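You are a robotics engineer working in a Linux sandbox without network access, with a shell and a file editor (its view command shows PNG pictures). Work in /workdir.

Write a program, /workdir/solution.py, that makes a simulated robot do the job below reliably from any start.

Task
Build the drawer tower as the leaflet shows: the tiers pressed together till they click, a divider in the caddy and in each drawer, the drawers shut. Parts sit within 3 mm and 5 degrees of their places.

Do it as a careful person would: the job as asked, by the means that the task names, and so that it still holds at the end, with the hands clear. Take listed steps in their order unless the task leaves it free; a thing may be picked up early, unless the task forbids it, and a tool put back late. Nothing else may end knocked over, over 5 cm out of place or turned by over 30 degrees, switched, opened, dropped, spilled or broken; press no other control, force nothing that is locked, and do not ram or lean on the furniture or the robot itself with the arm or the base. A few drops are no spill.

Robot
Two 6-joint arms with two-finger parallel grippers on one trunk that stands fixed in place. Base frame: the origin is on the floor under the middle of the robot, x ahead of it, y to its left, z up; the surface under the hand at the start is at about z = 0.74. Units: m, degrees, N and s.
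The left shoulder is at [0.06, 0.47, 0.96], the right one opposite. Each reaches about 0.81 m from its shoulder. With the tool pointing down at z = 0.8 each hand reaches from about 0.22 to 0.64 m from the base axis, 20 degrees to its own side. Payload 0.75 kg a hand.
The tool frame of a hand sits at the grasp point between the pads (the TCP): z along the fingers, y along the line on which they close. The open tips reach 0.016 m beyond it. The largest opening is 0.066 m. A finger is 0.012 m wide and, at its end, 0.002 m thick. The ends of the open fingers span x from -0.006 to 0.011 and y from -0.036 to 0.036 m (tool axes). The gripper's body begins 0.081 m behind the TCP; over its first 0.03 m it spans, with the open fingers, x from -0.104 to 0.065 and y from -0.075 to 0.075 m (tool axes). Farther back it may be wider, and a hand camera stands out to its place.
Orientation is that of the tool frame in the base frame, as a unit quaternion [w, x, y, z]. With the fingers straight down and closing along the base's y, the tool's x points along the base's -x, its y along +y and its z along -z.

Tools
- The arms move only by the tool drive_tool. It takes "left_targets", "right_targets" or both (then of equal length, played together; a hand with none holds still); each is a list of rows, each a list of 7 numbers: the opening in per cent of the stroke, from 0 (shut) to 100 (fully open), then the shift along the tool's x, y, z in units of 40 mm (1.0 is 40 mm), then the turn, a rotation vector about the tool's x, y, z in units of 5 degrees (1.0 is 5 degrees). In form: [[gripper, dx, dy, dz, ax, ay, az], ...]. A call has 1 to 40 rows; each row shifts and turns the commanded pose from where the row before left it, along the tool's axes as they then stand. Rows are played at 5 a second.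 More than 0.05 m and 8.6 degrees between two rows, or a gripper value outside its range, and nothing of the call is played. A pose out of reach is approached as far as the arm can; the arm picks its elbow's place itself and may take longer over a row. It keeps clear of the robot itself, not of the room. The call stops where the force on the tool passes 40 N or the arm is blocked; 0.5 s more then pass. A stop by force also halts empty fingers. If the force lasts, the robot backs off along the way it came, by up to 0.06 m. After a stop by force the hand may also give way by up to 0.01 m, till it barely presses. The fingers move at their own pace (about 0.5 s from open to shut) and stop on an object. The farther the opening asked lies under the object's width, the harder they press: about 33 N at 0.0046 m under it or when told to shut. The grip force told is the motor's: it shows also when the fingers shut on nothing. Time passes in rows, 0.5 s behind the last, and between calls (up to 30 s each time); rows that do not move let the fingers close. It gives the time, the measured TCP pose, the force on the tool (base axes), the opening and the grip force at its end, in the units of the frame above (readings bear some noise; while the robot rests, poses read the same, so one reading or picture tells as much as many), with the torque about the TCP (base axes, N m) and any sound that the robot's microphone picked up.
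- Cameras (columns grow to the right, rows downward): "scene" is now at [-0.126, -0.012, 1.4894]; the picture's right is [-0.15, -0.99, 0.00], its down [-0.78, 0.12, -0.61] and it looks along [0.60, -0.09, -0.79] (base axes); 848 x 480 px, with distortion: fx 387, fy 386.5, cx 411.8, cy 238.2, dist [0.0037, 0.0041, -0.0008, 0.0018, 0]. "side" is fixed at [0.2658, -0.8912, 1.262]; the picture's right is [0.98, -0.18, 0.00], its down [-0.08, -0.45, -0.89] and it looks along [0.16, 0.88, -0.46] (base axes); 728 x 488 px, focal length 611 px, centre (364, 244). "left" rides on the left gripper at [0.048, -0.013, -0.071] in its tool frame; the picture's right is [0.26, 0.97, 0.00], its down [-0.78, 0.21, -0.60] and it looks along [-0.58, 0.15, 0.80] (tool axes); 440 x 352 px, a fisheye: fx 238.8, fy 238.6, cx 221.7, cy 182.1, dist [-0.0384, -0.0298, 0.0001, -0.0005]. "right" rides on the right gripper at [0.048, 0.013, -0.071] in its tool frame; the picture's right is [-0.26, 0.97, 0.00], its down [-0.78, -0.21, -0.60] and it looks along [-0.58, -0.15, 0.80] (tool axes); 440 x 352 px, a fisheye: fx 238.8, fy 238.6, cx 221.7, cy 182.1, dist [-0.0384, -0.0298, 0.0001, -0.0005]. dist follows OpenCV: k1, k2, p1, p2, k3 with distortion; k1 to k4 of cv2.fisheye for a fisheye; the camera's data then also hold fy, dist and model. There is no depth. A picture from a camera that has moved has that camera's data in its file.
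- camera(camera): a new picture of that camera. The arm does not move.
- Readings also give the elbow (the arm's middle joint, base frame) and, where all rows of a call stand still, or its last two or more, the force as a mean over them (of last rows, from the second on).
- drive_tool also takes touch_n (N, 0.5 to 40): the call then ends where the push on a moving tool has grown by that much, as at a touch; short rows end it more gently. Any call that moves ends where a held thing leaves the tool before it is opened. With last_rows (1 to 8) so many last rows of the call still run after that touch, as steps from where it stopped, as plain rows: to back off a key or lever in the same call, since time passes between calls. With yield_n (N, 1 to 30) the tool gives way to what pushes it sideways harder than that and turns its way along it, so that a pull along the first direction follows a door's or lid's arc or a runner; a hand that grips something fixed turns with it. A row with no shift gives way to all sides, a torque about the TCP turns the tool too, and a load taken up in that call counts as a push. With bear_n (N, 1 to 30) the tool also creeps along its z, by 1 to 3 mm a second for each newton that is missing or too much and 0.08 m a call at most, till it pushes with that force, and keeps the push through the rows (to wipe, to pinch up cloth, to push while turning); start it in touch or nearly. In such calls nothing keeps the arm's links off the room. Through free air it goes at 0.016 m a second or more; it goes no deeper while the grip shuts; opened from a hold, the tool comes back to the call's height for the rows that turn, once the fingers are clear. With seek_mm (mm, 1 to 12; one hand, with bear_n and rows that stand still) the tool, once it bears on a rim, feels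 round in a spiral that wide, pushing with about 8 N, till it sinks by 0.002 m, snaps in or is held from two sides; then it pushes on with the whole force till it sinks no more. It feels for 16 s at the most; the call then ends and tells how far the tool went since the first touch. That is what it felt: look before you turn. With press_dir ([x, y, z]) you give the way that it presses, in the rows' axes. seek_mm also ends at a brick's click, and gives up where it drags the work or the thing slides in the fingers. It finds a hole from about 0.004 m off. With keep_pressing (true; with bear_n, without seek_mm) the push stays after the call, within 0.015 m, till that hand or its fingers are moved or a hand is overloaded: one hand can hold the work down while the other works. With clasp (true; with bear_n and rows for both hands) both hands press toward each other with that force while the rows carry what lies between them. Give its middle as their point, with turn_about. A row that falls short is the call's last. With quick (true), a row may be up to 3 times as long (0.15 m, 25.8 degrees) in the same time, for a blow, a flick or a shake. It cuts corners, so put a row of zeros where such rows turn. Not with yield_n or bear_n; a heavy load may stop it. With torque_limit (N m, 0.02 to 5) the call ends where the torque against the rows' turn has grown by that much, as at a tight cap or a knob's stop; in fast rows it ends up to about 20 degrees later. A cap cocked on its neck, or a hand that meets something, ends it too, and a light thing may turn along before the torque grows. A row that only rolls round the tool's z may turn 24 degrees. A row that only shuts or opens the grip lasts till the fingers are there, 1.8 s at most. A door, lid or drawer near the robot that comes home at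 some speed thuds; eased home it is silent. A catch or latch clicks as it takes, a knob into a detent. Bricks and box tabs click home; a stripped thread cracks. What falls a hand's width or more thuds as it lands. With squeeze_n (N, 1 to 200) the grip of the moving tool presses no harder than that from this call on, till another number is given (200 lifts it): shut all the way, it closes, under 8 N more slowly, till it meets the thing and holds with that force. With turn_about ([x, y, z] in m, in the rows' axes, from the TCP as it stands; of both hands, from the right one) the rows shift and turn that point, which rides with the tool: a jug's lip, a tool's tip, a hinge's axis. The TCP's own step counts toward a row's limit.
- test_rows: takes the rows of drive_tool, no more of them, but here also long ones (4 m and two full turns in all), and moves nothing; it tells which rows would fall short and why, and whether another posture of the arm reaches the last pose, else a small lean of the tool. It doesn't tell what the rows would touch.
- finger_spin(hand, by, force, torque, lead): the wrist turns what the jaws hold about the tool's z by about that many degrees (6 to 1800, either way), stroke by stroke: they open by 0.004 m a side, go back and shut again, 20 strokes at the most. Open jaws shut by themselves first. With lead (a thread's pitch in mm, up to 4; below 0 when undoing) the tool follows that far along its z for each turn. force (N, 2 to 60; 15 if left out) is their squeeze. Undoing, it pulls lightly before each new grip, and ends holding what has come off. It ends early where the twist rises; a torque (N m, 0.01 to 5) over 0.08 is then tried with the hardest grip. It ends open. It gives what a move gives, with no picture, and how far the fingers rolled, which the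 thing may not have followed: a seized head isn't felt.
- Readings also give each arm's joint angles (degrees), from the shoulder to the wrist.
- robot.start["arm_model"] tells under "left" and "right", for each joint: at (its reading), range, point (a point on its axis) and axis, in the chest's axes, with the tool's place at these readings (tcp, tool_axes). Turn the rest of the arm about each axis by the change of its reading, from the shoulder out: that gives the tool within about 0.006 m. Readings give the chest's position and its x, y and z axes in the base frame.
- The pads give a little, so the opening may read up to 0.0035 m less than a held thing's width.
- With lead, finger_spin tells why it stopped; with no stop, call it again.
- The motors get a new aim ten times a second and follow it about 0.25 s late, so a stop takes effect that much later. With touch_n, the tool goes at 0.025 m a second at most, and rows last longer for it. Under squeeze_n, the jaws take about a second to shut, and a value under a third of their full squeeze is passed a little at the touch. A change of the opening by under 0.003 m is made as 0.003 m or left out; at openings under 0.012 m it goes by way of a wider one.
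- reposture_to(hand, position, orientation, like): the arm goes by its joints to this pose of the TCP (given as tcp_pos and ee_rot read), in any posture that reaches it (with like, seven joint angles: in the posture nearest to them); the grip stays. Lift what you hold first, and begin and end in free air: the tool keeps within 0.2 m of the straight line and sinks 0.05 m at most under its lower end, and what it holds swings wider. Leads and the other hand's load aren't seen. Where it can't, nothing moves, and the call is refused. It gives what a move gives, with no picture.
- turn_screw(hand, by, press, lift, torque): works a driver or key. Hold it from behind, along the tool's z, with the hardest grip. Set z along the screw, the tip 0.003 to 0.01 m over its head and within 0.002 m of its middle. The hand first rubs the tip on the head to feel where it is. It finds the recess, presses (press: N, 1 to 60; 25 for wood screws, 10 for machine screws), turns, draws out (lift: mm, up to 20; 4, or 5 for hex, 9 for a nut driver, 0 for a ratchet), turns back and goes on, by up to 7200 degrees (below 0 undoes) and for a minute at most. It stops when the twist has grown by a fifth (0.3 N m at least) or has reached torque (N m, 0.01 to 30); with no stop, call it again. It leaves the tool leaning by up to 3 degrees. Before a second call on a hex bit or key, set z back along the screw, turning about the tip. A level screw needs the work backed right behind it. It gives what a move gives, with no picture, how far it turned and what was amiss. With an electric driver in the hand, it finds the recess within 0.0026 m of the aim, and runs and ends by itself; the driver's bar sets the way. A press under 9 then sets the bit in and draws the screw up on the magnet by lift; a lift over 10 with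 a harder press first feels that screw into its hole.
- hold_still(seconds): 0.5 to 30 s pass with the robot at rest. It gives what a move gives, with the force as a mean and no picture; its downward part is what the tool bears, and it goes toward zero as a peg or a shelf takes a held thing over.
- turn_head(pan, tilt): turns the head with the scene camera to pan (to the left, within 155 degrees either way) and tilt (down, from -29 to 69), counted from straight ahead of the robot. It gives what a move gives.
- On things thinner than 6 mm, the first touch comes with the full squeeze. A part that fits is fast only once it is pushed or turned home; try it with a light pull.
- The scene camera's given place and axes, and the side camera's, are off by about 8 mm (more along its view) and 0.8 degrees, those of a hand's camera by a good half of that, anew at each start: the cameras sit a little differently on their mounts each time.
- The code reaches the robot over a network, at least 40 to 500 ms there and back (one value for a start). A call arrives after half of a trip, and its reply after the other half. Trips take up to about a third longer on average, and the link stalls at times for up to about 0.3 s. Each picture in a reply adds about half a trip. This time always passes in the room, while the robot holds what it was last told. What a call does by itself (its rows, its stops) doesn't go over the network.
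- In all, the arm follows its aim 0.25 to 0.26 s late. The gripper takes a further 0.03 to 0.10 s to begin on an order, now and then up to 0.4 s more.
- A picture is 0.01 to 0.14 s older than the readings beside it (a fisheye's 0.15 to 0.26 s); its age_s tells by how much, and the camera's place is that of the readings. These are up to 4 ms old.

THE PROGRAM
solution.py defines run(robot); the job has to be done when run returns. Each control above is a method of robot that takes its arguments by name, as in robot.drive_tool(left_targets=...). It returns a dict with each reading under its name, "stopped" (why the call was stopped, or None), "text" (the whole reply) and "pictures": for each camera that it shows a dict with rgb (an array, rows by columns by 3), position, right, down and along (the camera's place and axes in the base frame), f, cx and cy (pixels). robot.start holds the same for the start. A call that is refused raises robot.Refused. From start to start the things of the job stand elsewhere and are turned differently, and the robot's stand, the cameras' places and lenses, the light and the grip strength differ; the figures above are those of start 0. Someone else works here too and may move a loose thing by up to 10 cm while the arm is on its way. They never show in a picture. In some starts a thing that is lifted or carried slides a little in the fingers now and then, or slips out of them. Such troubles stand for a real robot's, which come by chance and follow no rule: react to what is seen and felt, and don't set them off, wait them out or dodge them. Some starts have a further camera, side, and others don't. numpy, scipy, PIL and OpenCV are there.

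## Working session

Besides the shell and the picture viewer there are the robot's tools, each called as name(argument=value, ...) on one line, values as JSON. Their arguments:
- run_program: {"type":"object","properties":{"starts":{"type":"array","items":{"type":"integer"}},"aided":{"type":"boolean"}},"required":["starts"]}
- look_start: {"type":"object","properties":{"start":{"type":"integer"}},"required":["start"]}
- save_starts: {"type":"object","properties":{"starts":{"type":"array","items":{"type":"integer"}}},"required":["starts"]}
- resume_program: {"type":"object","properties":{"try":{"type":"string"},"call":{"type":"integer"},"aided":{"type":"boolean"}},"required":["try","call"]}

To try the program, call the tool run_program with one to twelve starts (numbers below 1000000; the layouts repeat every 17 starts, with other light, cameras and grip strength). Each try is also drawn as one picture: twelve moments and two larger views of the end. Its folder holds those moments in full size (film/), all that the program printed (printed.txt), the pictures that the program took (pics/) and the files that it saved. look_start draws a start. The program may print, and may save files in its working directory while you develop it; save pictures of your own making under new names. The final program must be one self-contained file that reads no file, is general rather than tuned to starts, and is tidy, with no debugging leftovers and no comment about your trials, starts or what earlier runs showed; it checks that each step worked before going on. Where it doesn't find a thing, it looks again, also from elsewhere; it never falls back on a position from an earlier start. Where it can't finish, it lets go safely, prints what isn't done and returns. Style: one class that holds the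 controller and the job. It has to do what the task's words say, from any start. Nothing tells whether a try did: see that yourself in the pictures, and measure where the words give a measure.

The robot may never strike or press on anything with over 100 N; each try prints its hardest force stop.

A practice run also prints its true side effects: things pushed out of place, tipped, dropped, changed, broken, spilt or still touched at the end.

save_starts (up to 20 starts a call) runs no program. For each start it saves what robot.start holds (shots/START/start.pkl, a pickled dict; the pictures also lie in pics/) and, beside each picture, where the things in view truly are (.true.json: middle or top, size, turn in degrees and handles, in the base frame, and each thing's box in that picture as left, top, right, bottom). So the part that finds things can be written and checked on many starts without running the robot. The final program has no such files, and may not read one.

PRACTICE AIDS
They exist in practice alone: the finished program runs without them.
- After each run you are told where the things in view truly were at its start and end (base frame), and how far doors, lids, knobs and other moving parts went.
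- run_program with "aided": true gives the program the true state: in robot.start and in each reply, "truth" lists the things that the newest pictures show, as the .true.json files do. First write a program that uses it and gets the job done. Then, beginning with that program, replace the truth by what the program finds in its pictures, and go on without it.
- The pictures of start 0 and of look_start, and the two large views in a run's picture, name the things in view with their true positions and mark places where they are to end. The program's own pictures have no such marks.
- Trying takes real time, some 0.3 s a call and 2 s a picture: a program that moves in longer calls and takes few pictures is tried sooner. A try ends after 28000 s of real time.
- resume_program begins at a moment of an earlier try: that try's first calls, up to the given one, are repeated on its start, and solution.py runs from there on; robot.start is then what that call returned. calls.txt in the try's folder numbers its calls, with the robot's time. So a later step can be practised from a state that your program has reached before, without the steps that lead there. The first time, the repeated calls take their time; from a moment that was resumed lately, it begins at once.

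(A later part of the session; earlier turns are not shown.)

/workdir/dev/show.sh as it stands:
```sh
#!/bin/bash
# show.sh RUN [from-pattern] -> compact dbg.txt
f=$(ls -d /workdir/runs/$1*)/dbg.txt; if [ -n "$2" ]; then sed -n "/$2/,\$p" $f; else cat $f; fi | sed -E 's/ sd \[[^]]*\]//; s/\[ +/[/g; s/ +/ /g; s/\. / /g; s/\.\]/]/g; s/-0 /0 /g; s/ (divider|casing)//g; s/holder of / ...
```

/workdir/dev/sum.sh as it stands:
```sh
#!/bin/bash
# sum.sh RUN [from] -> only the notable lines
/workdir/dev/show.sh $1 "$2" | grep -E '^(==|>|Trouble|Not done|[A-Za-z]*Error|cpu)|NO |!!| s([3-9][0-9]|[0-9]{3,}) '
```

run_program(starts=[2,3], aided=true)

```text
start 2: the program ran to its end; ended at 904 s after 469 calls; force stops 2, the hardest at 40 N; side effects: none; picture: runs/030_start2/film.png
truly, at the start (base frame, m): small cream drawer middle [0.378, 0.095, 0.773], turned -124.0 degrees; low purple divider middle [0.536, 0.103, 0.767], turned -104.0 degrees; small cream drawer middle [0.465, 0.338, 0.773], turned 25.0 degrees; low purple divider middle [0.582, 0.092, 0.767], turned -104.0 degrees; small cream drawer middle [0.613, 0.228, 0.773], turned -102.0 degrees; low purple divider middle [0.629, 0.08, 0.767], turned -104.0 degrees; tall yellow divider middle [0.51, -0.21, 0.776], turned -104.0 degrees; pink casing middle [0.286, -0.363, 0.778], turned -122.0 degrees; teal casing middle [0.326, -0.151, 0.778], turned 170.0 degrees; white brush caddy middle [0.5, -0.425, 0.786], turned -144.0 degrees; grey work board middle [0.46, -0.038, 0.752], turned -104.0 degrees; white casing middle [0.504, -0.049, 0.778], turned -104.0 degrees
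truly, at the end (base frame, m): small cream drawer middle [0.379, -0.016, 0.781], turned 168.0 degrees; low purple divider middle [0.376, -0.03, 0.778], turned -12.0 degrees; small cream drawer middle [0.463, 0.338, 0.773], turned 26.0 degrees; low purple divider middle [0.375, -0.031, 0.825], turned -13.0 degrees; small cream drawer middle [0.378, -0.018, 0.827], turned 168.0 degrees; low purple divider middle [0.628, 0.081, 0.767], turned -104.0 degrees; tall yellow divider middle [0.51, -0.209, 0.776], turned -104.0 degrees; pink casing middle [0.375, -0.03, 0.825], turned 168.0 degrees; teal casing middle [0.376, -0.027, 0.873], turned 168.0 degrees; white brush caddy middle [0.501, -0.424, 0.786], turned -144.0 degrees; white casing middle [0.375, -0.03, 0.778], turned 168.0 degrees; grey work board middle [0.459, -0.037, 0.752], turned -104.0 degrees
302 Trouble: the purple divider 2 is not where it should be.
396 Trouble: the teal casing does not click.
412 Trouble: the right arm stopped: stopped in row 2 (right hand): the force on the tool passed its limit at 40 N 
432 Trouble: the teal casing does not click.
451 Trouble: the teal casing does not click.
469 Trouble: the right arm stopped: stopped in row 2 (right hand): the force on the tool passed its limit at 40 N 
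469 Not done: the teal casing on the pink casing, the drawer in the teal casing, the divider in the teal casing, t

start 3: the program ran to its end; ended at 1244 s after 616 calls; force stops 1, the hardest at 40 N; side effects: tower drawer2 is still touched; picture: runs/030_start3/film.png
truly, at the start (base frame, m): small cream drawer middle [0.343, 0.215, 0.773], turned -84.0 degrees; low purple divider middle [0.467, 0.212, 0.767], turned -87.0 degrees; small cream drawer middle [0.293, 0.39, 0.773], turned 173.0 degrees; low purple divider middle [0.514, 0.215, 0.767], turned -87.0 degrees; small cream drawer middle [0.487, 0.414, 0.773], turned -14.0 degrees; low purple divider middle [0.562, 0.217, 0.767], turned -87.0 degrees; tall yellow divider middle [0.533, -0.095, 0.776], turned -87.0 degrees; pink casing middle [0.345, -0.244, 0.778], turned 99.0 degrees; teal casing middle [0.325, 0.047, 0.778], turned 161.0 degrees; white brush caddy middle [0.632, -0.264, 0.784], turned -169.0 degrees; grey work board middle [0.435, 0.055, 0.752], turned -87.0 degrees; white casing middle [0.48, 0.058, 0.778], turned -87.0 degrees
truly, at the end (base frame, m): small cream drawer middle [0.365, -0.134, 0.781], turned -167.0 degrees; low purple divider middle [0.368, -0.147, 0.778], turned 13.0 degrees; small cream drawer middle [0.366, -0.137, 0.827], turned -167.0 degrees; low purple divider middle [0.369, -0.15, 0.825], turned 13.0 degrees; small cream drawer middle [0.349, 0.487, 1.072], turned -4.0 degrees; low purple divider middle [0.562, 0.217, 0.767], turned -87.0 degrees; tall yellow divider middle [0.533, -0.095, 0.776], turned -87.0 degrees; pink casing middle [0.369, -0.15, 0.825], turned -167.0 degrees; teal casing middle [0.456, -0.052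, 0.778], turned 102.0 degrees; white brush caddy middle [0.634, -0.264, 0.784], turned -170.0 degrees; white casing middle [0.369, -0.15, 0.778], turned -167.0 degrees; grey work board middle [0.435, 0.055, 0.752], turned -87.0 degrees
403 Trouble: the teal casing sits on the rim of the pink casing.
446 Trouble: the teal casing does not click.
462 Trouble: the right arm stopped: stopped in row 1 (right hand): the force on the tool passed its limit at 40 N 
520 Trouble: the teal casing is not where it should be.
562 Trouble: the teal casing is not where it should be.
582 Trouble: the white casing is nowhere to be found.
599 Trouble: the white casing is nowhere to be found.
616 Trouble: the white casing is nowhere to be found.
616 Not done: the drawer in the teal casing, the divider in the teal casing, the caddy on the teal casing, the div
```

```bash
cd /workdir && W=170 dev/sum.sh 030_start2 | cut -c1-170 | head -120
```

```text
== find_parts []: call 0 t 0
== found_tower []: call 33 t 96.0
== add_drawer ['white']: call 73 t 177.5
> c91 rel [5.1 -133.9 24 0.3 -0.3 -0.9] off [0 -0.5 -0.3]
> c96 rel [0.4 -133.7 10.1 -0.7 -0.8 -0.3] off [-0.5 -1.2 -1 ]
> c99 rel [0.1 -126.9 6.7 -0.1 -0.6 -0.3] off [-0.6 -1.7 -0.6]
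> c108 rel [-1 -100.9 2.1 0 0 -0.4] off [0.3 -0.9 -1.3]
> c111 rel [0.8 -64.5 2.5 -0.4 0.1 -0.2] off [0.2 -1.2 -1.8]
> c113 rel [3.8 -19.1 4.3 0.3 -0.2 0.6] off [3.6 0.4 0.8]
== add_divider ['white']: call 123 t 267.4
> c142 rel [-0.5 4 66.1 -0.1 0.6 0.3] off [0 1.1 0.6]
> c149 rel [0.4 1.3 47 -1.3 0.2 -0.2] off [0.5 0.5 0.5]
> c158 rel [0.1 1.3 35.9 -0.8 0.8 0 ] off [0.3 0.5 0.4]
> c162 rel [0.8 -0.1 22.8 -1.2 0.7 0 ] off [-0.3 1 0.3]
== add_tier ['pink', 'white']: call 173 t 350.8
> c191 rel [0.1 2.7 78.5 1.7 0.6 0.3] off [-0.2 -0.2 0.5]
> c194 rel [0.4 0.1 70.1 -0.2 -0.2 -0.1] off [-0.7 0.9 0.1]
> c200 rel [0 -0.6 54.4 -0.4 -0.1 -0.1] off [-0.1 0.5 0.4]
> c202 rel [0.3 -0.7 48.5 -0.8 -0.1 -0.2] off [-0.5 -1.6 0.5]
 !! 216 ['heard: snap']
>>> press 3.5 20.0 [-4.2, -8.5, 21.8] [0.52 -0.52 -1.69 -1.31 -0.33 0.76]
== add_drawer ['pink']: call 218 t 431.0
> c254 rel [1.8 -136.4 27.6 -0.3 3.1 -0.5] off [0.2 -1.5 0.1]
> c257 rel [0 -132 12.2 0.3 -0.2 0.1] off [0.9 -0.7 -0.4]
> c261 rel [-0.3 -128.2 7.5 -0.3 -0.4 0 ] off [0.3 -1.8 -0.9]
> c266 rel [-0.7 -102.2 2 0.3 0.2 0 ] off [0.4 -1.4 -0.6]
> c269 rel [0.1 -63.3 2.9 -0.2 -0.1 -0.2] off [0.5 -0.9 0.4]
> c271 rel [-1 -17.7 5.7 0.7 -0.4 -0.1] off [-1.8 3.6 2.1]
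== add_divider ['pink']: call 281 t 539.2
 c297 p74 f188 left purple 2: NO 0.02/24 s0 [0 0 0 0 0 0] T [13.8 30.9 -14.8] 6.0 13.7/25
 c301 p76 f193 right purple 2: NO 0.06/18 0.07/18 s0 [0 0 0 0 0 0] T [-26.4 7.4 -15.6] 0.5 1.2/22
 c302 p77 f196 left purple 2: NO 0.04/27 0.07/30 s0 [0 0 0 0 0 0] T [-26.3 6.4 -15.8] 0.1 1.5/22
Trouble: the purple 2 is not where it should be.
 c303 p78 f198 left purple 2: NO 0.06/28 s0 [0 0 0 0 0 0] T [-26.3 6.4 -15.8] 0.1 1.5/22
 c314 p83 f211 left purple 2: NO 0.00/0 0.00/0 s0 [0 0 0 0 0 0] T [2.8 1.7 1 ] 0.4 21.1/21
> c314 rel [-36.9 0.1 78.1 -0.6 21 0.3] off [0.6 0.6 1.7]
 c324 p85 f217 left purple 2: NO 0.00/0 0.00/0 s0 [0 0 0 0 0 0] T [3.7 1.9 -0.2] 0.2 1.7/2
> c324 rel [0 1.1 47 -1.1 -1.5 -0.1] off [-0.3 0.3 0.5]
 c329 p87 f223 left purple 2: NO 0.00/0 0.00/0 s0 [0 0 0 0 0 0] T [3.5 1.9 -0.1] 0.2 2.1/2
> c329 rel [0.2 1 33.1 -1.5 -1.7 0 ] off [-0.1 0.4 0.6]
 c332 p89 f230 left purple 2: NO 0.00/0 0.00/0 s0 [0 0 0 0 0 0] T [3.6 1.7 0.3] 0.4 2.2/2
> c332 rel [0.4 0.1 23.6 -1.7 -1.6 0.1] off [-0.2 0.5 1.1]
== add_tier ['teal', 'pink']: call 344 t 671.6
> c361 rel [-2.4 0.9 80.3 1.1 0.2 -0.1] off [-0.3 1 0.3]
> c365 rel [0.8 0.7 70.8 0.9 -0.3 0.3] off [-0.7 2.3 -0.2]
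> c371 rel [-0.4 0.5 56.6 0.4 0.1 -0.1] off [-0.5 1.5 0.6]
> c378 rel [-0.1 -2.1 48.8 -0.9 0.4 0.4] off [-0.5 1.2 0.8]
>>> press 2.4 26.95 [8.1, 7.9, 37.0] [-0.9 -0.57 -4.21 -1.54 -0.39 0.67]
Trouble: the teal does not click.
 !! 412 ['stopped in row 2 (right hand): the force on the tool passed its limit at 40 N (the readings are from after the stop); the commanded pose is now the measured one
Trouble: the right arm stopped: stopped in row 2 (right hand): the force on the tool passed its limit at 40 N (the readings are from after the stop); the commanded pose i
 c418 p103 f257 right white: ok 0.65/224 0.57/235 s63 [-1.9 -0.8 -0.9 0.3 0 -0.2] T [1.5 2.6 0.2] -0.0 0.2/0
>>> press 6.5 26.35 [-0.8, -5.4, 33.4] [-0.77 -0.77 -4.19 -1.76 -0.55 0.51]
Trouble: the teal does not click.
>>> press 2.9 30.200000000000003 [6.7, 6.6, 38.6] [-0.25 0.01 -4.33 -2 -0.27 0.72]
Trouble: the teal does not click.
 c457 p108 f267 right white: ok 0.60/270 0.60/270 s50 [-1 -1 2.5 0.1 0 0.1] T [3.1 1.8 0.5] 0.1 0.3/0
 !! 469 ['stopped in row 2 (right hand): the force on the tool passed its limit at 40 N (the readings are from after the stop); the commanded pose is now the measured one
Trouble: the right arm stopped: stopped in row 2 (right hand): the force on the tool passed its limit at 40 N (the readings are from after the stop); the commanded pose i
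Not done: the teal on the pink, the drawer in the teal, the in the teal, the caddy on the teal, the in the caddy, the last look.
== end: call 469 t 904.1
cpu 47.275572679 pics 109
```

View /workdir/runs/030_start2/film.png

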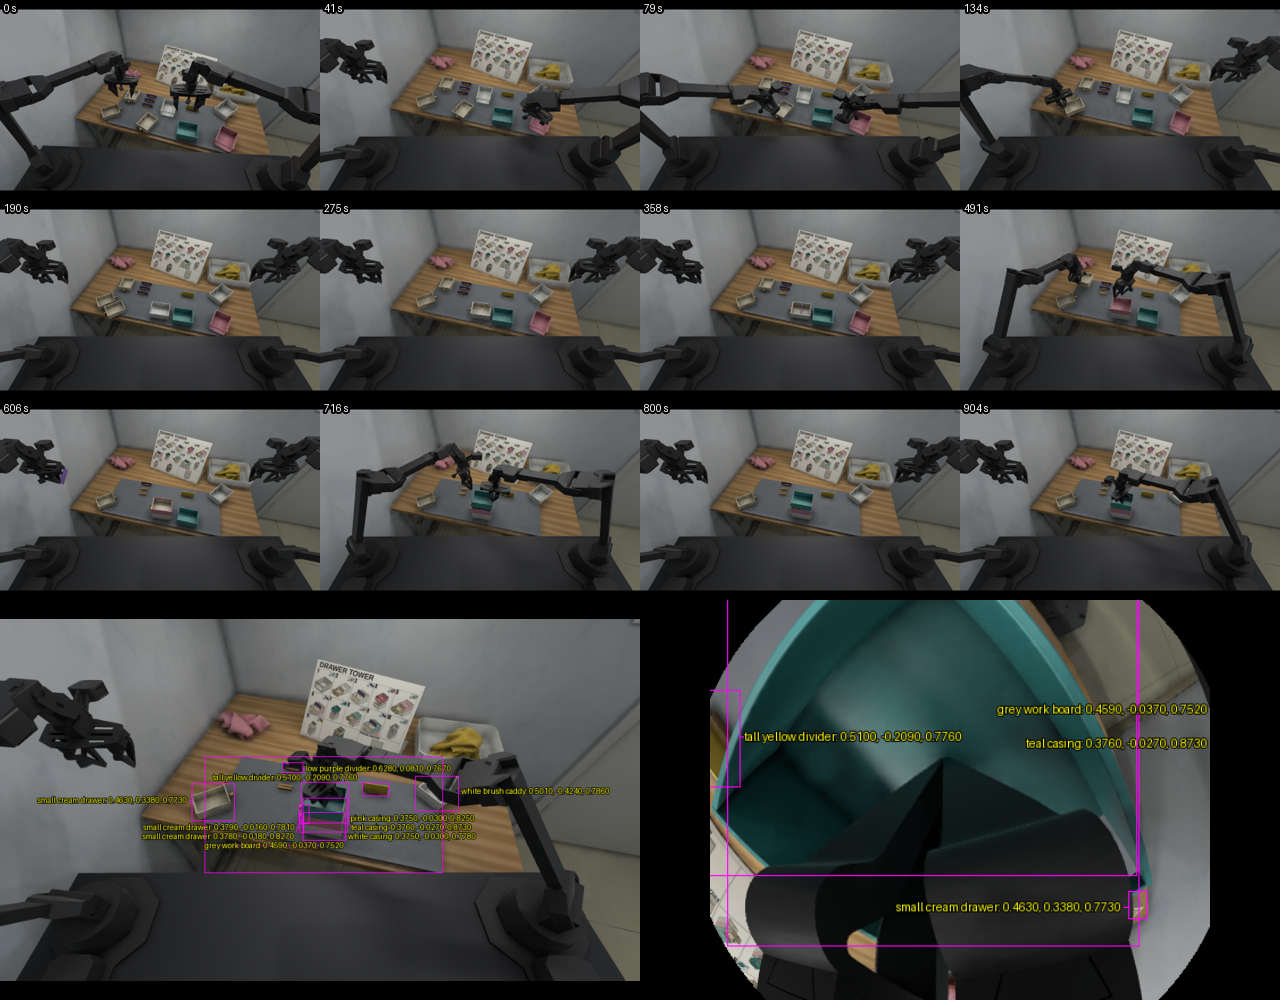

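```bash
cd /workdir && W=170 dev/sum.sh 030_start3 | cut -c1-150 | sed -n '1,200p' | awk '/add_tier .*teal/{f=1} f||/^==|Trouble|press/' | head -90
```

```text
== find_parts []: call 0 t 0
== found_tower []: call 29 t 99.4
== add_drawer ['white']: call 70 t 186.5
== add_divider ['white']: call 117 t 280.3
== add_tier ['pink', 'white']: call 230 t 417.3
>>> press 6.0 15.0 [2.8, 3.3, 21.9] [0.23 0.2 -2.85 -0.93 -0.12 0.11]
== add_drawer ['pink']: call 277 t 496.2
== add_divider ['pink']: call 328 t 589.0
== add_tier ['teal', 'pink']: call 375 t 672.1
> c392 rel [-2.2 4.2 82.5 1.4 0.3 -0.8] off [0 1 0.4]
> c396 rel [1.6 1.3 68.2 1.1 -0.4 0.4] off [0.5 2.1 0.2]
> c401 rel [-0.5 0.4 54.3 0.2 0.3 -0.3] off [0.6 1.5 -0.7]
> c403 rel [0.3 -3 48.4 -1.1 0 -0.5] off [0.3 0.5 0.4]
Trouble: the teal sits on the rim of the pink.
> c414 rel [-1.2 7.1 74.6 2.3 -0.6 -0.3] off [0.8 1.7 0.5]
> c417 rel [0.3 0.3 68.4 0.5 -0.6 0.4] off [1.2 1.4 0.4]
> c424 rel [-0.4 -0.2 55.5 -0.2 -0.2 -0.1] off [0.6 1.2 0.5]
> c428 rel [0 -2.4 48.6 -0.8 -0.1 0.1] off [0.9 0.1 0.6]
>>> press 10.0 24.95 [2.2, 0.8, 34.8] [-1.54 -0.65 -4.6 -1.17 -0.99 0.54]
Trouble: the teal does not click.
 !! 460 ['heard: pop']
 !! 462 ['stopped in row 1 (right hand): the force on the tool passed its limit at 40 N (the readings are from after the stop); the commanded pose is 
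Trouble: the right arm stopped: stopped in row 1 (right hand): the force on the tool passed its limit at 40 N (the readings are from after the stop); 
 c468 p123 f287 right white: NO 0.23/230 0.47/219 s0 [0 0 0 0 0 0] T [16.8 12.8 1.8] -15.1 0.2/0
 c470 p124 f289 right white: NO 0.19/280 0.49/232 s0 [0 0 0 0 0 0] T [16.8 12.8 1.8] -15.1 0.2/0
 c472 p125 f291 right white: ok 0.19/303 0.52/315 s1428 [13.1 12.5 -3.4 1.9 -0.1 14.8] T [6.3 6.1 2.1] -1.1 0.7/0
 c474 p126 f293 scene white: ok 0.54/102 0.57/105 s30 [5.1 -3.6 -0.5 0.2 0.2 0.7] 
 !! 487 ['heard: snap']
>>> press -1.1 25.0 [-0.7, -3.6, 18.1] [5.69 3.08 12.32 -1.54 2.12 0.33]
== add_drawer ['teal']: call 489 t 898.8
 c504 p131 f302 right white: ok 0.52/134 0.57/152 s35 [6.4 0.8 -9.3 0.4 -0.8 0.6] T [0.6 8.3 1.6] -1.0 0.9/0
 c506 p132 f304 right white: ok 0.48/133 0.60/149 s615 [6 -1.6 -0.1 -0.9 0 0.4] T [-5.5 7.4 1.6] -0.6 0.6/0
> c506 rel [-15.1 -140.8 33.4 -0.3 1.2 -1.1] off [-98.8 20.9 -35.7]
 c510 p133 f307 right white: ok 0.66/150 0.67/150 s39 [0 -0.4 -0.4 -0.2 0 0.1] T [-5.7 6.9 1.1] -0.4 0.5/0
> c510 rel [-0.4 -132.8 11.5 0.2 -0.1 0.1] off [-99.7 21.4 -35.3]
> c512 rel [-0.6 -129.3 7.1 0.3 -0.4 0 ] off [-99.8 20.9 -35.7]
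> c517 rel [0.2 -98.2 5.2 0.9 0.3 0.5] off [-100.1 23.3 -35.8]
 c520 p136 f317 right white: NO 0.25/200 0.28/199 s0 [0 0 0 0 0 0] T [-14 49.7 1.2] -0.2 0.6/0
Trouble: the teal is not where it should be.
 c528 p139 f323 right white: NO 0.38/203 0.38/209 s0 [0 0 0 0 0 0] T [-13.9 49.6 1.2] -0.2 0.6/0
 c530 p140 f325 right white: NO 0.32/227 0.35/215 s0 [0 0 0 0 0 0] T [-13.9 49.6 1.2] -0.2 0.6/0
 c532 p141 f327 right white: NO 0.31/309 0.33/302 s0 [0 0 0 0 0 0] T [-13.9 49.6 1.2] -0.2 0.6/0
 c534 p142 f329 scene white: ok 0.24/103 0.52/102 s797 [-7 44.4 -1.8 -0.3 0.1 -0.8] 
 c538 p144 f334 right white: ok 0.57/196 0.57/197 s41 [2.6 5.5 -0.3 1.4 0.2 0.7] T [2.4 6.4 -0.3] -0.9 1.0/0
> c542 rel [-5.9 -140.9 24.1 -1.5 -0.6 -0.2] off [-107.7 9.1 -84.6]
> c547 rel [-0.5 -133.1 11.8 0.3 -0.1 0.4] off [-107.9 8.6 -85.1]
> c550 rel [-0.2 -128.5 8.2 0.3 -0.1 0 ] off [-107.6 9.2 -84.6]
 c555 p149 f346 right white: ok 0.64/103 0.63/103 s215 [0.1 3.1 0 0 0 -0.1] T [0.4 13 -1.5] -0.7 1.4/0
> c555 rel [-2.3 -98.7 4.9 1.6 0.4 -0.3] off [-107.7 6.2 -85.5]
> c560 rel [0.3 -56.8 -0.5 0.7 -0.3 -0.2] off [-105.7 11.5 -89.9]
 c562 p151 f353 right white: NO 0.39/155 0.39/156 s0 [0 0 0 0 0 0] T [-13.1 87.6 -1 ] -0.2 1.5/0
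Trouble: the teal is not where it should be.
 c570 p154 f358 right white: NO 0.37/214 0.37/215 s0 [0 0 0 0 0 0] T [-13.4 87.9 -1 ] -0.2 1.5/0
 c572 p155 f360 right white: NO 0.27/221 0.26/227 s0 [0 0 0 0 0 0] T [-13.4 87.9 -1 ] -0.2 1.5/0
 c574 p156 f362 right white: NO 0.27/299 0.33/340 s0 [0 0 0 0 0 0] T [-13.4 87.9 -1 ] -0.2 1.5/0
 c576 p157 f364 scene white: NO 0.28/95 0.48/95 s0 [0 0 0 0 0 0] T [-13.4 87.9 -1 ] -0.2 1.5/0
 c578 p158 f366 right white: NO 0.35/223 0.35/222 s0 [0 0 0 0 0 0] T [-13.4 87.9 -1 ] -0.2 1.5/0
 c580 p159 f368 right white: NO 0.27/221 0.27/225 s0 [0 0 0 0 0 0] T [-13.4 87.9 -1 ] -0.2 1.5/0
 c582 p160 f370 right white: NO 0.27/297 0.29/326 s0 [0 0 0 0 0 0] T [-13.4 87.9 -1 ] -0.2 1.5/0
Trouble: the white is nowhere to be found.
 c587 p163 f374 right white: NO 0.21/224 0.30/236 s0 [0 0 0 0 0 0] T [-13.4 87.9 -1 ] -0.2 1.5/0
 c589 p164 f376 right white: NO 0.27/221 0.27/222 s0 [0 0 0 0 0 0] T [-13.4 87.9 -1 ] -0.2 1.5/0
 c591 p165 f378 right white: NO 0.27/295 0.29/315 s0 [0 0 0 0 0 0] T [-13.4 87.9 -1 ] -0.2 1.5/0
 c593 p166 f380 scene white: NO 0.28/95 0.49/98 s0 [0 0 0 0 0 0] T [-13.4 87.9 -1 ] -0.2 1.5/0
 c595 p167 f382 right white: NO 0.33/219 0.34/217 s0 [0 0 0 0 0 0] T [-13.4 87.9 -1 ] -0.2 1.5/0
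 c597 p168 f384 right white: NO 0.27/219 0.28/219 s0 [0 0 0 0 0 0] T [-13.4 87.9 -1 ] -0.2 1.5/0
 c599 p169 f386 right white: NO 0.28/295 0.29/320 s0 [0 0 0 0 0 0] T [-13.4 87.9 -1 ] -0.2 1.5/0
Trouble: the white is nowhere to be found.
 c604 p172 f390 right white: NO 0.33/211 0.34/217 s0 [0 0 0 0 0 0] T [-13.4 87.9 -1 ] -0.2 1.5/0
 c606 p173 f392 right white: NO 0.27/222 0.26/222 s0 [0 0 0 0 0 0] T [-13.4 87.9 -1 ] -0.2 1.5/0
 c608 p174 f394 right white: NO 0.27/301 0.27/299 s0 [0 0 0 0 0 0] T [-13.4 87.9 -1 ] -0.2 1.5/0
 c610 p175 f396 scene white: NO 0.28/95 0.48/95 s0 [0 0 0 0 0 0] T [-13.4 87.9 -1 ] -0.2 1.5/0
 c612 p176 f398 right white: NO 0.27/225 0.28/225 s0 [0 0 0 0 0 0] T [-13.4 87.9 -1 ] -0.2 1.5/0
 c614 p177 f400 right white: NO 0.26/219 0.26/219 s0 [0 0 0 0 0 0] T [-13.4 87.9 -1 ] -0.2 1.5/0
 c616 p178 f402 right white: NO 0.27/298 0.29/314 s0 [0 0 0 0 0 0] T [-13.4 87.9 -1 ] -0.2 1.5/0
Trouble: the white is nowhere to be found.
Not done: the drawer in the teal, the in the teal, the caddy on the teal, the in the caddy, the last look.
== end: call 616 t 1243.4
cpu 86.884716247 pics 179
```

View /workdir/runs/030_start3/film.png

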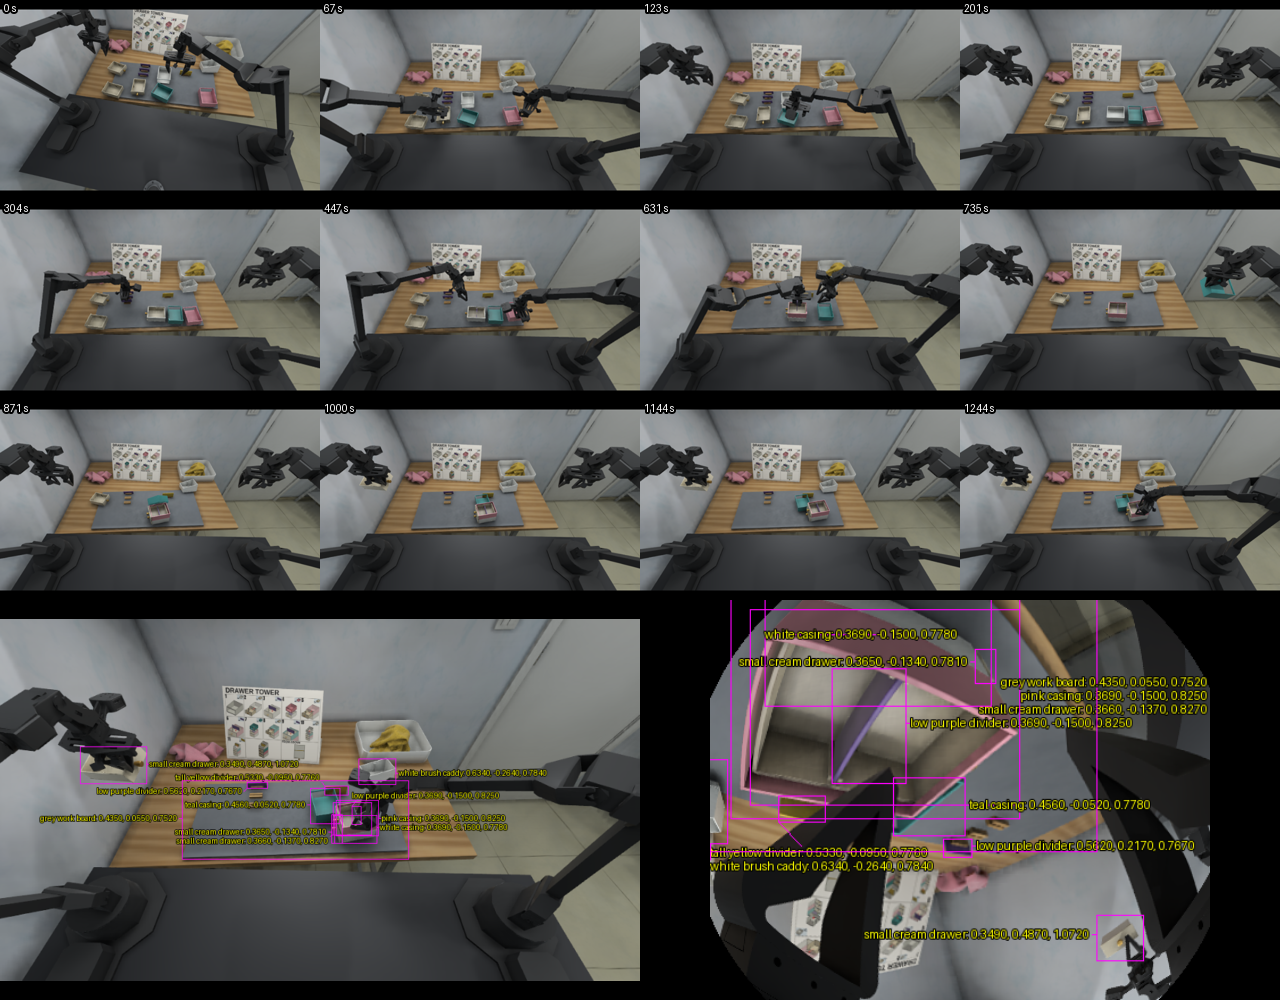

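```bash
cd /workdir && for r in 030_start2 030_start3; do ls -l --time-style=full-iso runs/$r/state_0.pkl runs/$r/log.pkl runs/$r/film.png | awk '{print $7,$9}'; done; W=150 dev/show.sh 030_start3 | awk '/add_tier .*teal/{f=1} f' | cut -c1-150 | head -75
```

```text
00:00:00.000000000 runs/030_start2/film.png
16:57:14.446764821 runs/030_start2/log.pkl
16:28:47.179350559 runs/030_start2/state_0.pkl
00:00:00.000000000 runs/030_start3/film.png
17:10:52.746794729 runs/030_start3/log.pkl
16:28:46.508586859 runs/030_start3/state_0.pkl
== add_tier ['teal', 'pink']: call 375 t 672.1
 c377 p102 f251 scene white: ok 0.64/79 s1 [-0.2 1.3 0 0 -0.1 0 ] 
 c377 p102 f252 scene caddy: ok 0.68/41 s0 [0.2 -0.1 0.1 0 0.1 0 ] T [1.9 3.7 3.2] -0.1 13.1/14
 c377 p102 f253 scene teal: ok 0.65/42 s0 [0.1 -0.1 -0.1 0 0 0 ] T [2.3 4.2 -0.1] -0.0 0.1/0
 c377 p102 f254 scene drawer 3: ok 0.58/42 s0 [0.1 0.1 -0.1 0 0 0 ] T [1.6 5.2 0.4] 1.0 0.4/0
- c377 stack ['teal', 'pink']
- c377 pick ['teal']
 c379 p103 f255 right teal: ok 0.80/113 s1 [-2.4 0.4 0.2 0.1 0.2 -0.1] T [2.4 4.2 0 ] -0.0 0.1/0
 c381 p104 f256 right teal: ok 0.77/142 s1 [-0.6 -0.5 0.7 -0.1 0 -0.1] T [2.5 4.2 0.1] -0.0 0.1/0
 c390 p105 f257 left white: ok 0.73/156 s3 [-1 -0.5 -0.5 -0.3 0 0.3] T [2.8 2.5 1.3] -0.2 0.1/0
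 c392 p106 f258 left teal: ok 0.75/114 s4 [-1.2 1.9 0.8 1.1 0.5 -0.5] T [2.7 1.3 0.6] 0.1 1.3/1
> c392 rel [-2.2 4.2 82.5 1.4 0.3 -0.8] off [0 1 0.4]
- c392 align ['teal', 'pink']
 c396 p107 f259 left teal: ok 0.73/114 s16 [0.5 1.4 -0.5 0.7 -0.3 0.2] T [2.2 0.3 0.3] 0.2 1.0/1
> c396 rel [1.6 1.3 68.2 1.1 -0.4 0.4] off [0.5 2.1 0.2]
- c396 align ['teal', 'pink']
 c401 p108 f260 left teal: ok 0.68/99 0.68/99 s2 [-0.1 -0.1 -0.6 -0.1 -0.1 0 ] T [2.1 0.9 -0.6] 0.5 0.4/1
> c401 rel [-0.5 0.4 54.3 0.2 0.3 -0.3] off [0.6 1.5 -0.7]
 c403 p109 f262 left teal: ok 0.68/98 0.68/98 s16 [0.3 -0.5 1.4 -0.7 -0.1 -0.1] T [2.4 1.8 0.4] 0.3 1.3/3
> c403 rel [0.3 -3 48.4 -1.1 0 -0.5] off [0.3 0.5 0.4]
Trouble: the teal sits on the rim of the pink.
- c403 get_clear []
 c405 p110 f264 right teal: ok 0.57/190 s0 [-1 0.3 -0.9 0.2 0.2 0.1] T [2.8 2.6 0.1] 0.8 0.8/1
 c408 p111 f265 scene caddy: ok 0.67/39 s0 [0.2 -0.1 0.2 0 0 0 ] T [2.1 3.9 3.6] 1.0 13.1/14
 c408 p111 f266 scene drawer 3: ok 0.58/42 s0 [0.1 0.1 -0.1 0 0 0 ] T [1.7 5.3 0.5] 1.1 0.4/0
- c408 find ['white']
- c408 inspect ['white']
 c410 p112 f267 left white: ok 0.72/151 s2 [-0.9 1 0.1 -0.1 0.2 -0.1] T [3.1 2.5 1.1] 0.8 0.2/0
- c410 stack ['teal', 'pink']
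 c412 p113 f268 left white: ok 0.73/149 s1 [-0.3 0.2 -1.7 -0.1 0 -0.2] T [3.2 2.3 1.2] 0.7 0.2/0
 c414 p114 f269 left teal: ok 0.70/108 0.70/108 s9 [-0.4 2.6 1 1.3 -0.1 0.1] T [2 0.3 0.5] 0.4 2.1/1
> c414 rel [-1.2 7.1 74.6 2.3 -0.6 -0.3] off [0.8 1.7 0.5]
- c414 align ['teal', 'pink']
 c417 p115 f271 left teal: ok 0.70/111 0.70/111 s6 [0.5 0.6 -0.2 0.4 -0.1 0 ] T [1.6 0.5 0.3] 1.0 0.6/1
> c417 rel [0.3 0.3 68.4 0.5 -0.6 0.4] off [1.2 1.4 0.4]
- c417 align ['teal', 'pink']
 c424 p116 f273 left teal: ok 0.66/98 0.66/98 s1 [0 -0.1 -0.1 -0.1 -0.1 -0.1] T [2.2 0.8 0.4] 0.6 0.5/2
> c424 rel [-0.4 -0.2 55.5 -0.2 -0.2 -0.1] off [0.6 1.2 0.5]
 c428 p117 f275 left teal: ok 0.69/97 0.69/97 s8 [0.6 -0.5 0.5 -0.5 -0.2 0.1] T [2 0.9 0.5] 0.7 1.1/3
> c428 rel [0 -2.4 48.6 -0.8 -0.1 0.1] off [0.9 0.1 0.6]
- c428 release ['teal', 'pink']
 c431 p118 f277 left white: ok 0.68/165 0.68/165 s14 [0.2 -1.8 0.8 -0.4 -0.1 0.3] T [3 2 1.1] -0.2 0.6/0
- c431 press ['teal']
>>> press 10.0 24.95 [2.2, 0.8, 34.8] [-1.54 -0.65 -4.6 -1.17 -0.99 0.54]
Trouble: the teal does not click.
- c446 get_clear []
 c448 p119 f279 scene caddy: ok 0.68/42 s0 [0.2 -0.1 0.1 0 0 0 ] T [1.8 4.1 3.8] 1.0 13.1/14
 c448 p119 f280 scene drawer 3: ok 0.57/42 s0 [0.1 0.1 -0.1 0 0 0 ] T [1.7 5.4 0.3] 1.1 0.4/0
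- c448 find ['white']
- c448 inspect ['white']
 c450 p120 f281 right white: ok 0.53/236 0.53/235 s10 [1.7 0 1.6 0.5 -0.3 0.1] T [2.4 2.7 1.3] -0.3 0.3/0
 c452 p121 f283 right white: ok 0.69/318 0.69/318 s21 [0.4 2.4 6.4 0.4 -0.2 0.4] T [2.8 1.9 1.8] -0.1 0.2/0
- c452 press ['teal']
 !! 460 ['heard: pop']
 !! 462 ['stopped in row 1 (right hand): the force on the tool passed its limit at 40 N (the readings are from after the stop); the commanded pose is 
Trouble: the right arm stopped: stopped in row 1 (right hand): the force on the tool passed its limit at 40 N (the readings are from after the stop); 
- c462 get_clear []
 c466 p122 f285 scene caddy: ok 0.67/39 s0 [0.2 -0.1 0.1 0 0 0 ] T [2.2 4.3 4 ] 1.0 13.0/14
 c466 p122 f286 scene drawer 3: ok 0.57/42 s0 [0.1 0.1 -0.1 0 0 0 ] T [1.8 5.5 0.5] 1.2 0.5/0
- c466 find ['white']
- c466 inspect ['white']
 c468 p123 f287 right white: NO 0.23/230 0.47/219 s0 [0 0 0 0 0 0] T [16.8 12.8 1.8] -15.1 0.2/0
 c470 p124 f289 right white: NO 0.19/280 0.49/232 s0 [0 0 0 0 0 0] T [16.8 12.8 1.8] -15.1 0.2/0
 c472 p125 f291 right white: ok 0.19/303 0.52/315 s1428 [13.1 12.5 -3.4 1.9 -0.1 14.8] T [6.3 6.1 2.1] -1.1 0.7/0
 c474 p126 f293 scene white: ok 0.54/102 0.57/105 s30 [5.1 -3.6 -0.5 0.2 0.2 0.7] 
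- c474 inspect ['white']
 c476 p127 f295 right white: ok 0.55/213 0.56/213 s11 [1.7 4.1 -6 0.2 -0.3 0.4] T [0.5 8.4 1.8] -0.3 0.6/0
- c476 press ['teal']
 !! 487 ['heard: snap']
>>> press -1.1 25.0 [-0.7, -3.6, 18.1] [5.69 3.08 12.32 -1.54 2.12 0.33]
== add_drawer ['teal']: call 489 t 898.8
 c491 p128 f297 scene white: ok 0.52/103 s9 [-0.8 -0.3 -0.5 0.3 0.5 -0.8] 
 c491 p128 f298 scene caddy: ok 0.67/39 s0 [0.2 -0.1 0.1 0 0 0 ] T [1.4 4.1 3.7] 0.9 13.2/14
 c491 p128 f299 scene drawer 3: ok 0.58/42 s0 [0.1 0.1 -0.1 0 0 0 ] T [2.1 5.5 0.5] 1.2 0.4/0
- c491 fit_drawer ['teal']
```

```bash
cd /workdir && cat dev/ov.py dev/moves.py dev/show.sh; ls runs/030_start3 runs/030_start3/film
```

```text
"""ov.py RUN f1 f2 ... [-z zoom] [-r refit with current code] [-raw] -> tmp/ov.png: fits overlaid, cropped."""
import sys,pickle,glob,numpy as np,cv2
sys.path.insert(0,'/workdir/tmp')
from core import *
def load(run):return pickle.load(open(glob.glob(f'/workdir/runs/{run}*/log.pkl')[0],'rb'))
def kinds(l):return [(KINDS[k],T) for k,T in l]
def refit(L,i):
    f=L['fits'][i];return locate(prepare(L['pics'][f['pic']][0]),kinds(f['group']),kinds(f['others']),f['guesses'],f['cov'])
def tile(L,i,size=420,re=False,raw=False,pad=25):
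    f=L['fits'][i];pic=prepare(L['pics'][f['pic']][0]);T=f['T'] if f['T'] is not None else f['guesses'][0];sc=f['score']
    if re:
        r=refit(L,i);T,sc=(r.T,r.score) if r else (T,0)
    bodies=[(k.fine,T@l) for k,l in kinds(f['group'])]+[(k.fine,l) for k,l in kinds(f['others'])]
    fo=trace(pic,bodies,len(f['group']),3)
    uv=fo.uv if fo else project(pic,T[None,:3,3])
    lo,hi=uv.min(0)-pad,uv.max(0)+pad;c=(lo+hi)/2;z=size/(hi-lo).max()
    M=np.array([[z,0,size/2-z*c[0]],[0,z,size/2-z*c[1]]])
    img=np.clip(pic.rgb*(150/pic.level),0,255).astype(np.uint8)
    im=cv2.warpAffine(img[...,::-1].copy(),M,(size,size),flags=cv2.INTER_CUBIC)
    if fo and not raw:
        for p,s in zip(uv,fo.score[:,6]):
            cv2.circle(im,tuple(np.rint((M@[*p,1])*8).astype(int)),9,(0,255,0) if s>.45 else (0,0,255),-1,cv2.LINE_AA,3)
    cv2.putText(im,f"f{i} p{f['pic']} {f['tag'][-16:]} {sc or 0:.2f}",(3,14),0,.45,(0,255,255),1,cv2.LINE_AA)
    return im
def sheet(ts,cols=3,name='ov'):
    ts=ts+[np.zeros_like(ts[0])]*(-len(ts)%min(cols,len(ts)))
    cv2.imwrite(f'/workdir/tmp/{name}.png',np.vstack([np.hstack(ts[i:i+cols]) for i in range(0,len(ts),cols)]))
if __name__=='__main__':
    a=sys.argv[1:];L=load(a[0]);ts=[]
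    for x in a[1:]:
        if x[0]=='-':continue
        if x[0]=='p':
            pic=prepare(L['pics'][int(x[1:])][0]);im=np.clip(pic.rgb*(150/pic.level),0,255).astype(np.uint8)[...,::-1]
            z=420/im.shape[1];ts.append(cv2.warpAffine(im.copy(),np.array([[z,0,0],[0,z,30.]]),(420,420)));cv2.putText(ts[-1],x,(3,14),0,.45,(0,255,255),1)
        else:ts.append(tile(L,int(x.rstrip('r')),re='-r' in a,raw=x[-1]=='r'))
    sheet(ts)
"""moves.py RUN a b -> readings of the moves between two calls"""
import pickle,glob,sys,numpy as np
np.set_printoptions(precision=0,suppress=True,linewidth=200)
L=pickle.load(open(sorted(glob.glob(f'/workdir/runs/{sys.argv[1]}*/log.pkl'))[0],'rb'))
for c,n,k,r in L['moves']:
    if int(sys.argv[2])<=c<=int(sys.argv[3]):
        h='left' if 'left_targets' in k else 'right'; q=np.array(r[h+'_joint angles'])[[0,1,3,4,5,6]]
        print(c,h[0],len(k.get(h+'_targets',[])),*[f'{a}={b}' for a,b in k.items() if 'targets' not in a],np.array(r[h+'_tcp_pos'])*1e3,q,'o',round(r[h+'_opening']*1e3,1),'F',np.array(r[h+'_force']),r.get('heard') or '',(r['stopped'] or '')[:30])
#!/bin/bash
# show.sh RUN [from-pattern] -> compact dbg.txt
f=$(ls -d /workdir/runs/$1*)/dbg.txt; if [ -n "$2" ]; then sed -n "/$2/,\$p" $f; else cat $f; fi | sed -E 's/ sd \[[^]]*\]//; s/\[ +/[/g; s/ +/ /g; s/\. / /g; s/\.\]/]/g; s/-0 /0 /g; s/ (divider|casing)//g; s/holder of /H-/' | cut -c1-${W:-170}
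runs/030_start3:
calls.txt
dbg.txt
film
film.png
log.pkl
pics
printed.txt
solution.py
state_0.pkl
state_117.pkl
state_230.pkl
state_277.pkl
state_29.pkl
state_328.pkl
state_375.pkl
state_489.pkl
state_616.pkl
state_70.pkl

runs/030_start3/film:
00_0s.png
01_67s.png
02_123s.png
03_201s.png
04_304s.png
05_447s.png
06_631s.png
07_735s.png
08_871s.png
09_1000s.png
10_1144s.png
11_1244s.png
```

```bash
cd /workdir && python dev/ov.py 030_start3 273 275 275r 277 277r p121 && python dev/moves.py 030_start3 417 462
```

```text
418 r 1 [356. -74. 903.] [  54.   31.   75.   -3.   74. -125.] o 2.2 F [2. 2. 4.]  
419 r 1 [356. -74. 898.] [  54.   31.   76.   -3.   72. -125.] o 2.2 F [1. 2. 3.]  
420 r 1 [355. -74. 893.] [  54.   31.   77.   -3.   71. -125.] o 2.2 F [3. 3. 3.]  
421 r 1 [356. -75. 891.] [  54.   31.   77.   -4.   71. -125.] o 2.2 F [3. 3. 3.]  
422 r 1 [355. -75. 891.] [  54.   31.   77.   -3.   71. -125.] o 2.2 F [-4. -6. -0.]  
423 r 1 [356. -74. 893.] [  54.   31.   77.   -3.   71. -125.] o 2.2 F [ -8. -12.  -3.]  
425 r 1 [356. -74. 894.] [  54.   31.   77.   -3.   71. -125.] o 2.2 F [-10. -13.  -3.]  
426 r 1 [356. -75. 891.] [  54.   32.   77.   -3.   72. -125.] o 2.2 F [ -9. -12.  -2.]  
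427 r 4 [356. -73. 886.] [  55.   32.   77.   -3.   70. -125.] o 2.2 F [ 4.  6. 14.]  
429 r 1 squeeze_n=200 [356. -72. 882.] [  55.   32.   77.   -3.   70. -125.] o 16.2 F [1. 2. 5.]  
430 r 5 [356. -76. 930.] [  54.   29.   73.   -3.   78. -125.] o 16.2 F [ 0.  0. -7.]  
432 l 24 [ 330.  439. 1081.] [  7. -27. 113.  -1.  78.   7.] o 65.9 F [ 8. -2.  4.]  
433 r 23 [366. -13. 945.] [58. 44. 43. -5. 93.  1.] o 0.0 F [-12. -18.  -4.]  
434 r 9 [365. -13. 880.] [58. 45. 54. -4. 81.  1.] o 0.0 F [2. 2. 5.]  
435 r 1 [363. -15. 874.] [58. 45. 55. -4. 81.  1.] o 0.0 F [3. 5. 5.]  
436 r 1 [362. -14. 871.] [58. 46. 56. -4. 80.  0.] o 0.0 F [4. 6. 3.]  
437 r 1 [364. -14. 870.] [58. 46. 56. -5. 80.  0.] o 0.0 F [-1. -3.  4.]  
438 r 2 [364. -13. 869.] [58. 46. 56. -5. 79.  0.] o 0.0 F [-2. -5. 10.]  
439 r 2 [364. -13. 868.] [58. 46. 56. -4. 79.  1.] o 0.0 F [ 5.  8. 18.]  
440 r 2 [364. -13. 868.] [58. 45. 56. -4. 79.  0.] o 0.0 F [ -7. -14.  17.]  
441 r 2 [365. -13. 868.] [58. 45. 56. -4. 79.  0.] o 0.0 F [ 1. -2. 24.]  
442 r 2 [365. -13. 868.] [58. 45. 56. -4. 79.  0.] o 0.0 F [ 5.  4. 28.]  
443 r 2 [365. -13. 868.] [58. 45. 56. -3. 79.  0.] o 0.0 F [-2. -6. 30.]  
444 r 2 [365. -13. 868.] [58. 45. 56. -3. 78.  0.] o 0.0 F [ 2.  1. 35.]  
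445 r 6 [364. -13. 869.] [58. 46. 56. -5. 79.  1.] o 0.0 F [-2. -4. -2.]  
446 r 10 [364. -13. 936.] [58. 44. 45. -5. 92.  1.] o 0.0 F [-2. -3. -3.]  
447 r 34 [ 327. -442. 1085.] [  6. -28. 113.   0.  79.   6.] o 0.0 F [7. 1. 5.]  
449 r 23 [ 353. -107.  903.] [ 44.  20.  96.  21.  56. -57.] o 65.9 F [-5. -5.  1.]  
451 r 19 [371. -81. 898.] [  46.   23.   92.   17.   50. -155.] o 65.9 F [-7. -8.  1.]  
453 r 32 [366. -14. 952.] [58. 45. 41. -5. 95.  1.] o 2.2 F [-3. -6.  0.]  
454 r 9 [361.  -8. 887.] [58. 45. 53. -4. 82.  1.] o 3.9 F [ 2.  4. 12.]  
455 r 1 [360.  -8. 885.] [58. 45. 54. -4. 81.  0.] o 4.1 F [ 1.  7. 11.]  
456 r 1 [362. -13. 878.] [58. 45. 54. -4. 81.  0.] o 4.5 F [ 1.  6. 10.]  
457 r 1 [365. -13. 877.] [58. 45. 55. -5. 80.  1.] o 4.5 F [ 1.  8. 10.]  
458 r 1 [366. -13. 877.] [58. 45. 55. -5. 80.  1.] o 4.5 F [ 0.  6. 14.]  
459 r 1 [368. -13. 877.] [58. 45. 55. -5. 80.  0.] o 4.5 F [-3.  1. 19.]  
460 r 1 [368. -13. 877.] [58. 45. 55. -4. 80.  0.] o 4.3 F [-7. -9. 22.] pop 
461 r 1 [370. -13. 876.] [57. 46. 54. -4. 80. -0.] o 4.3 F [-5. -6. 28.]  
462 r 1 [372. -11. 876.] [57. 46. 54. -5. 79.  0.] o 4.3 F [-6. -7.  0.]  stopped in row 1 (right hand):
```

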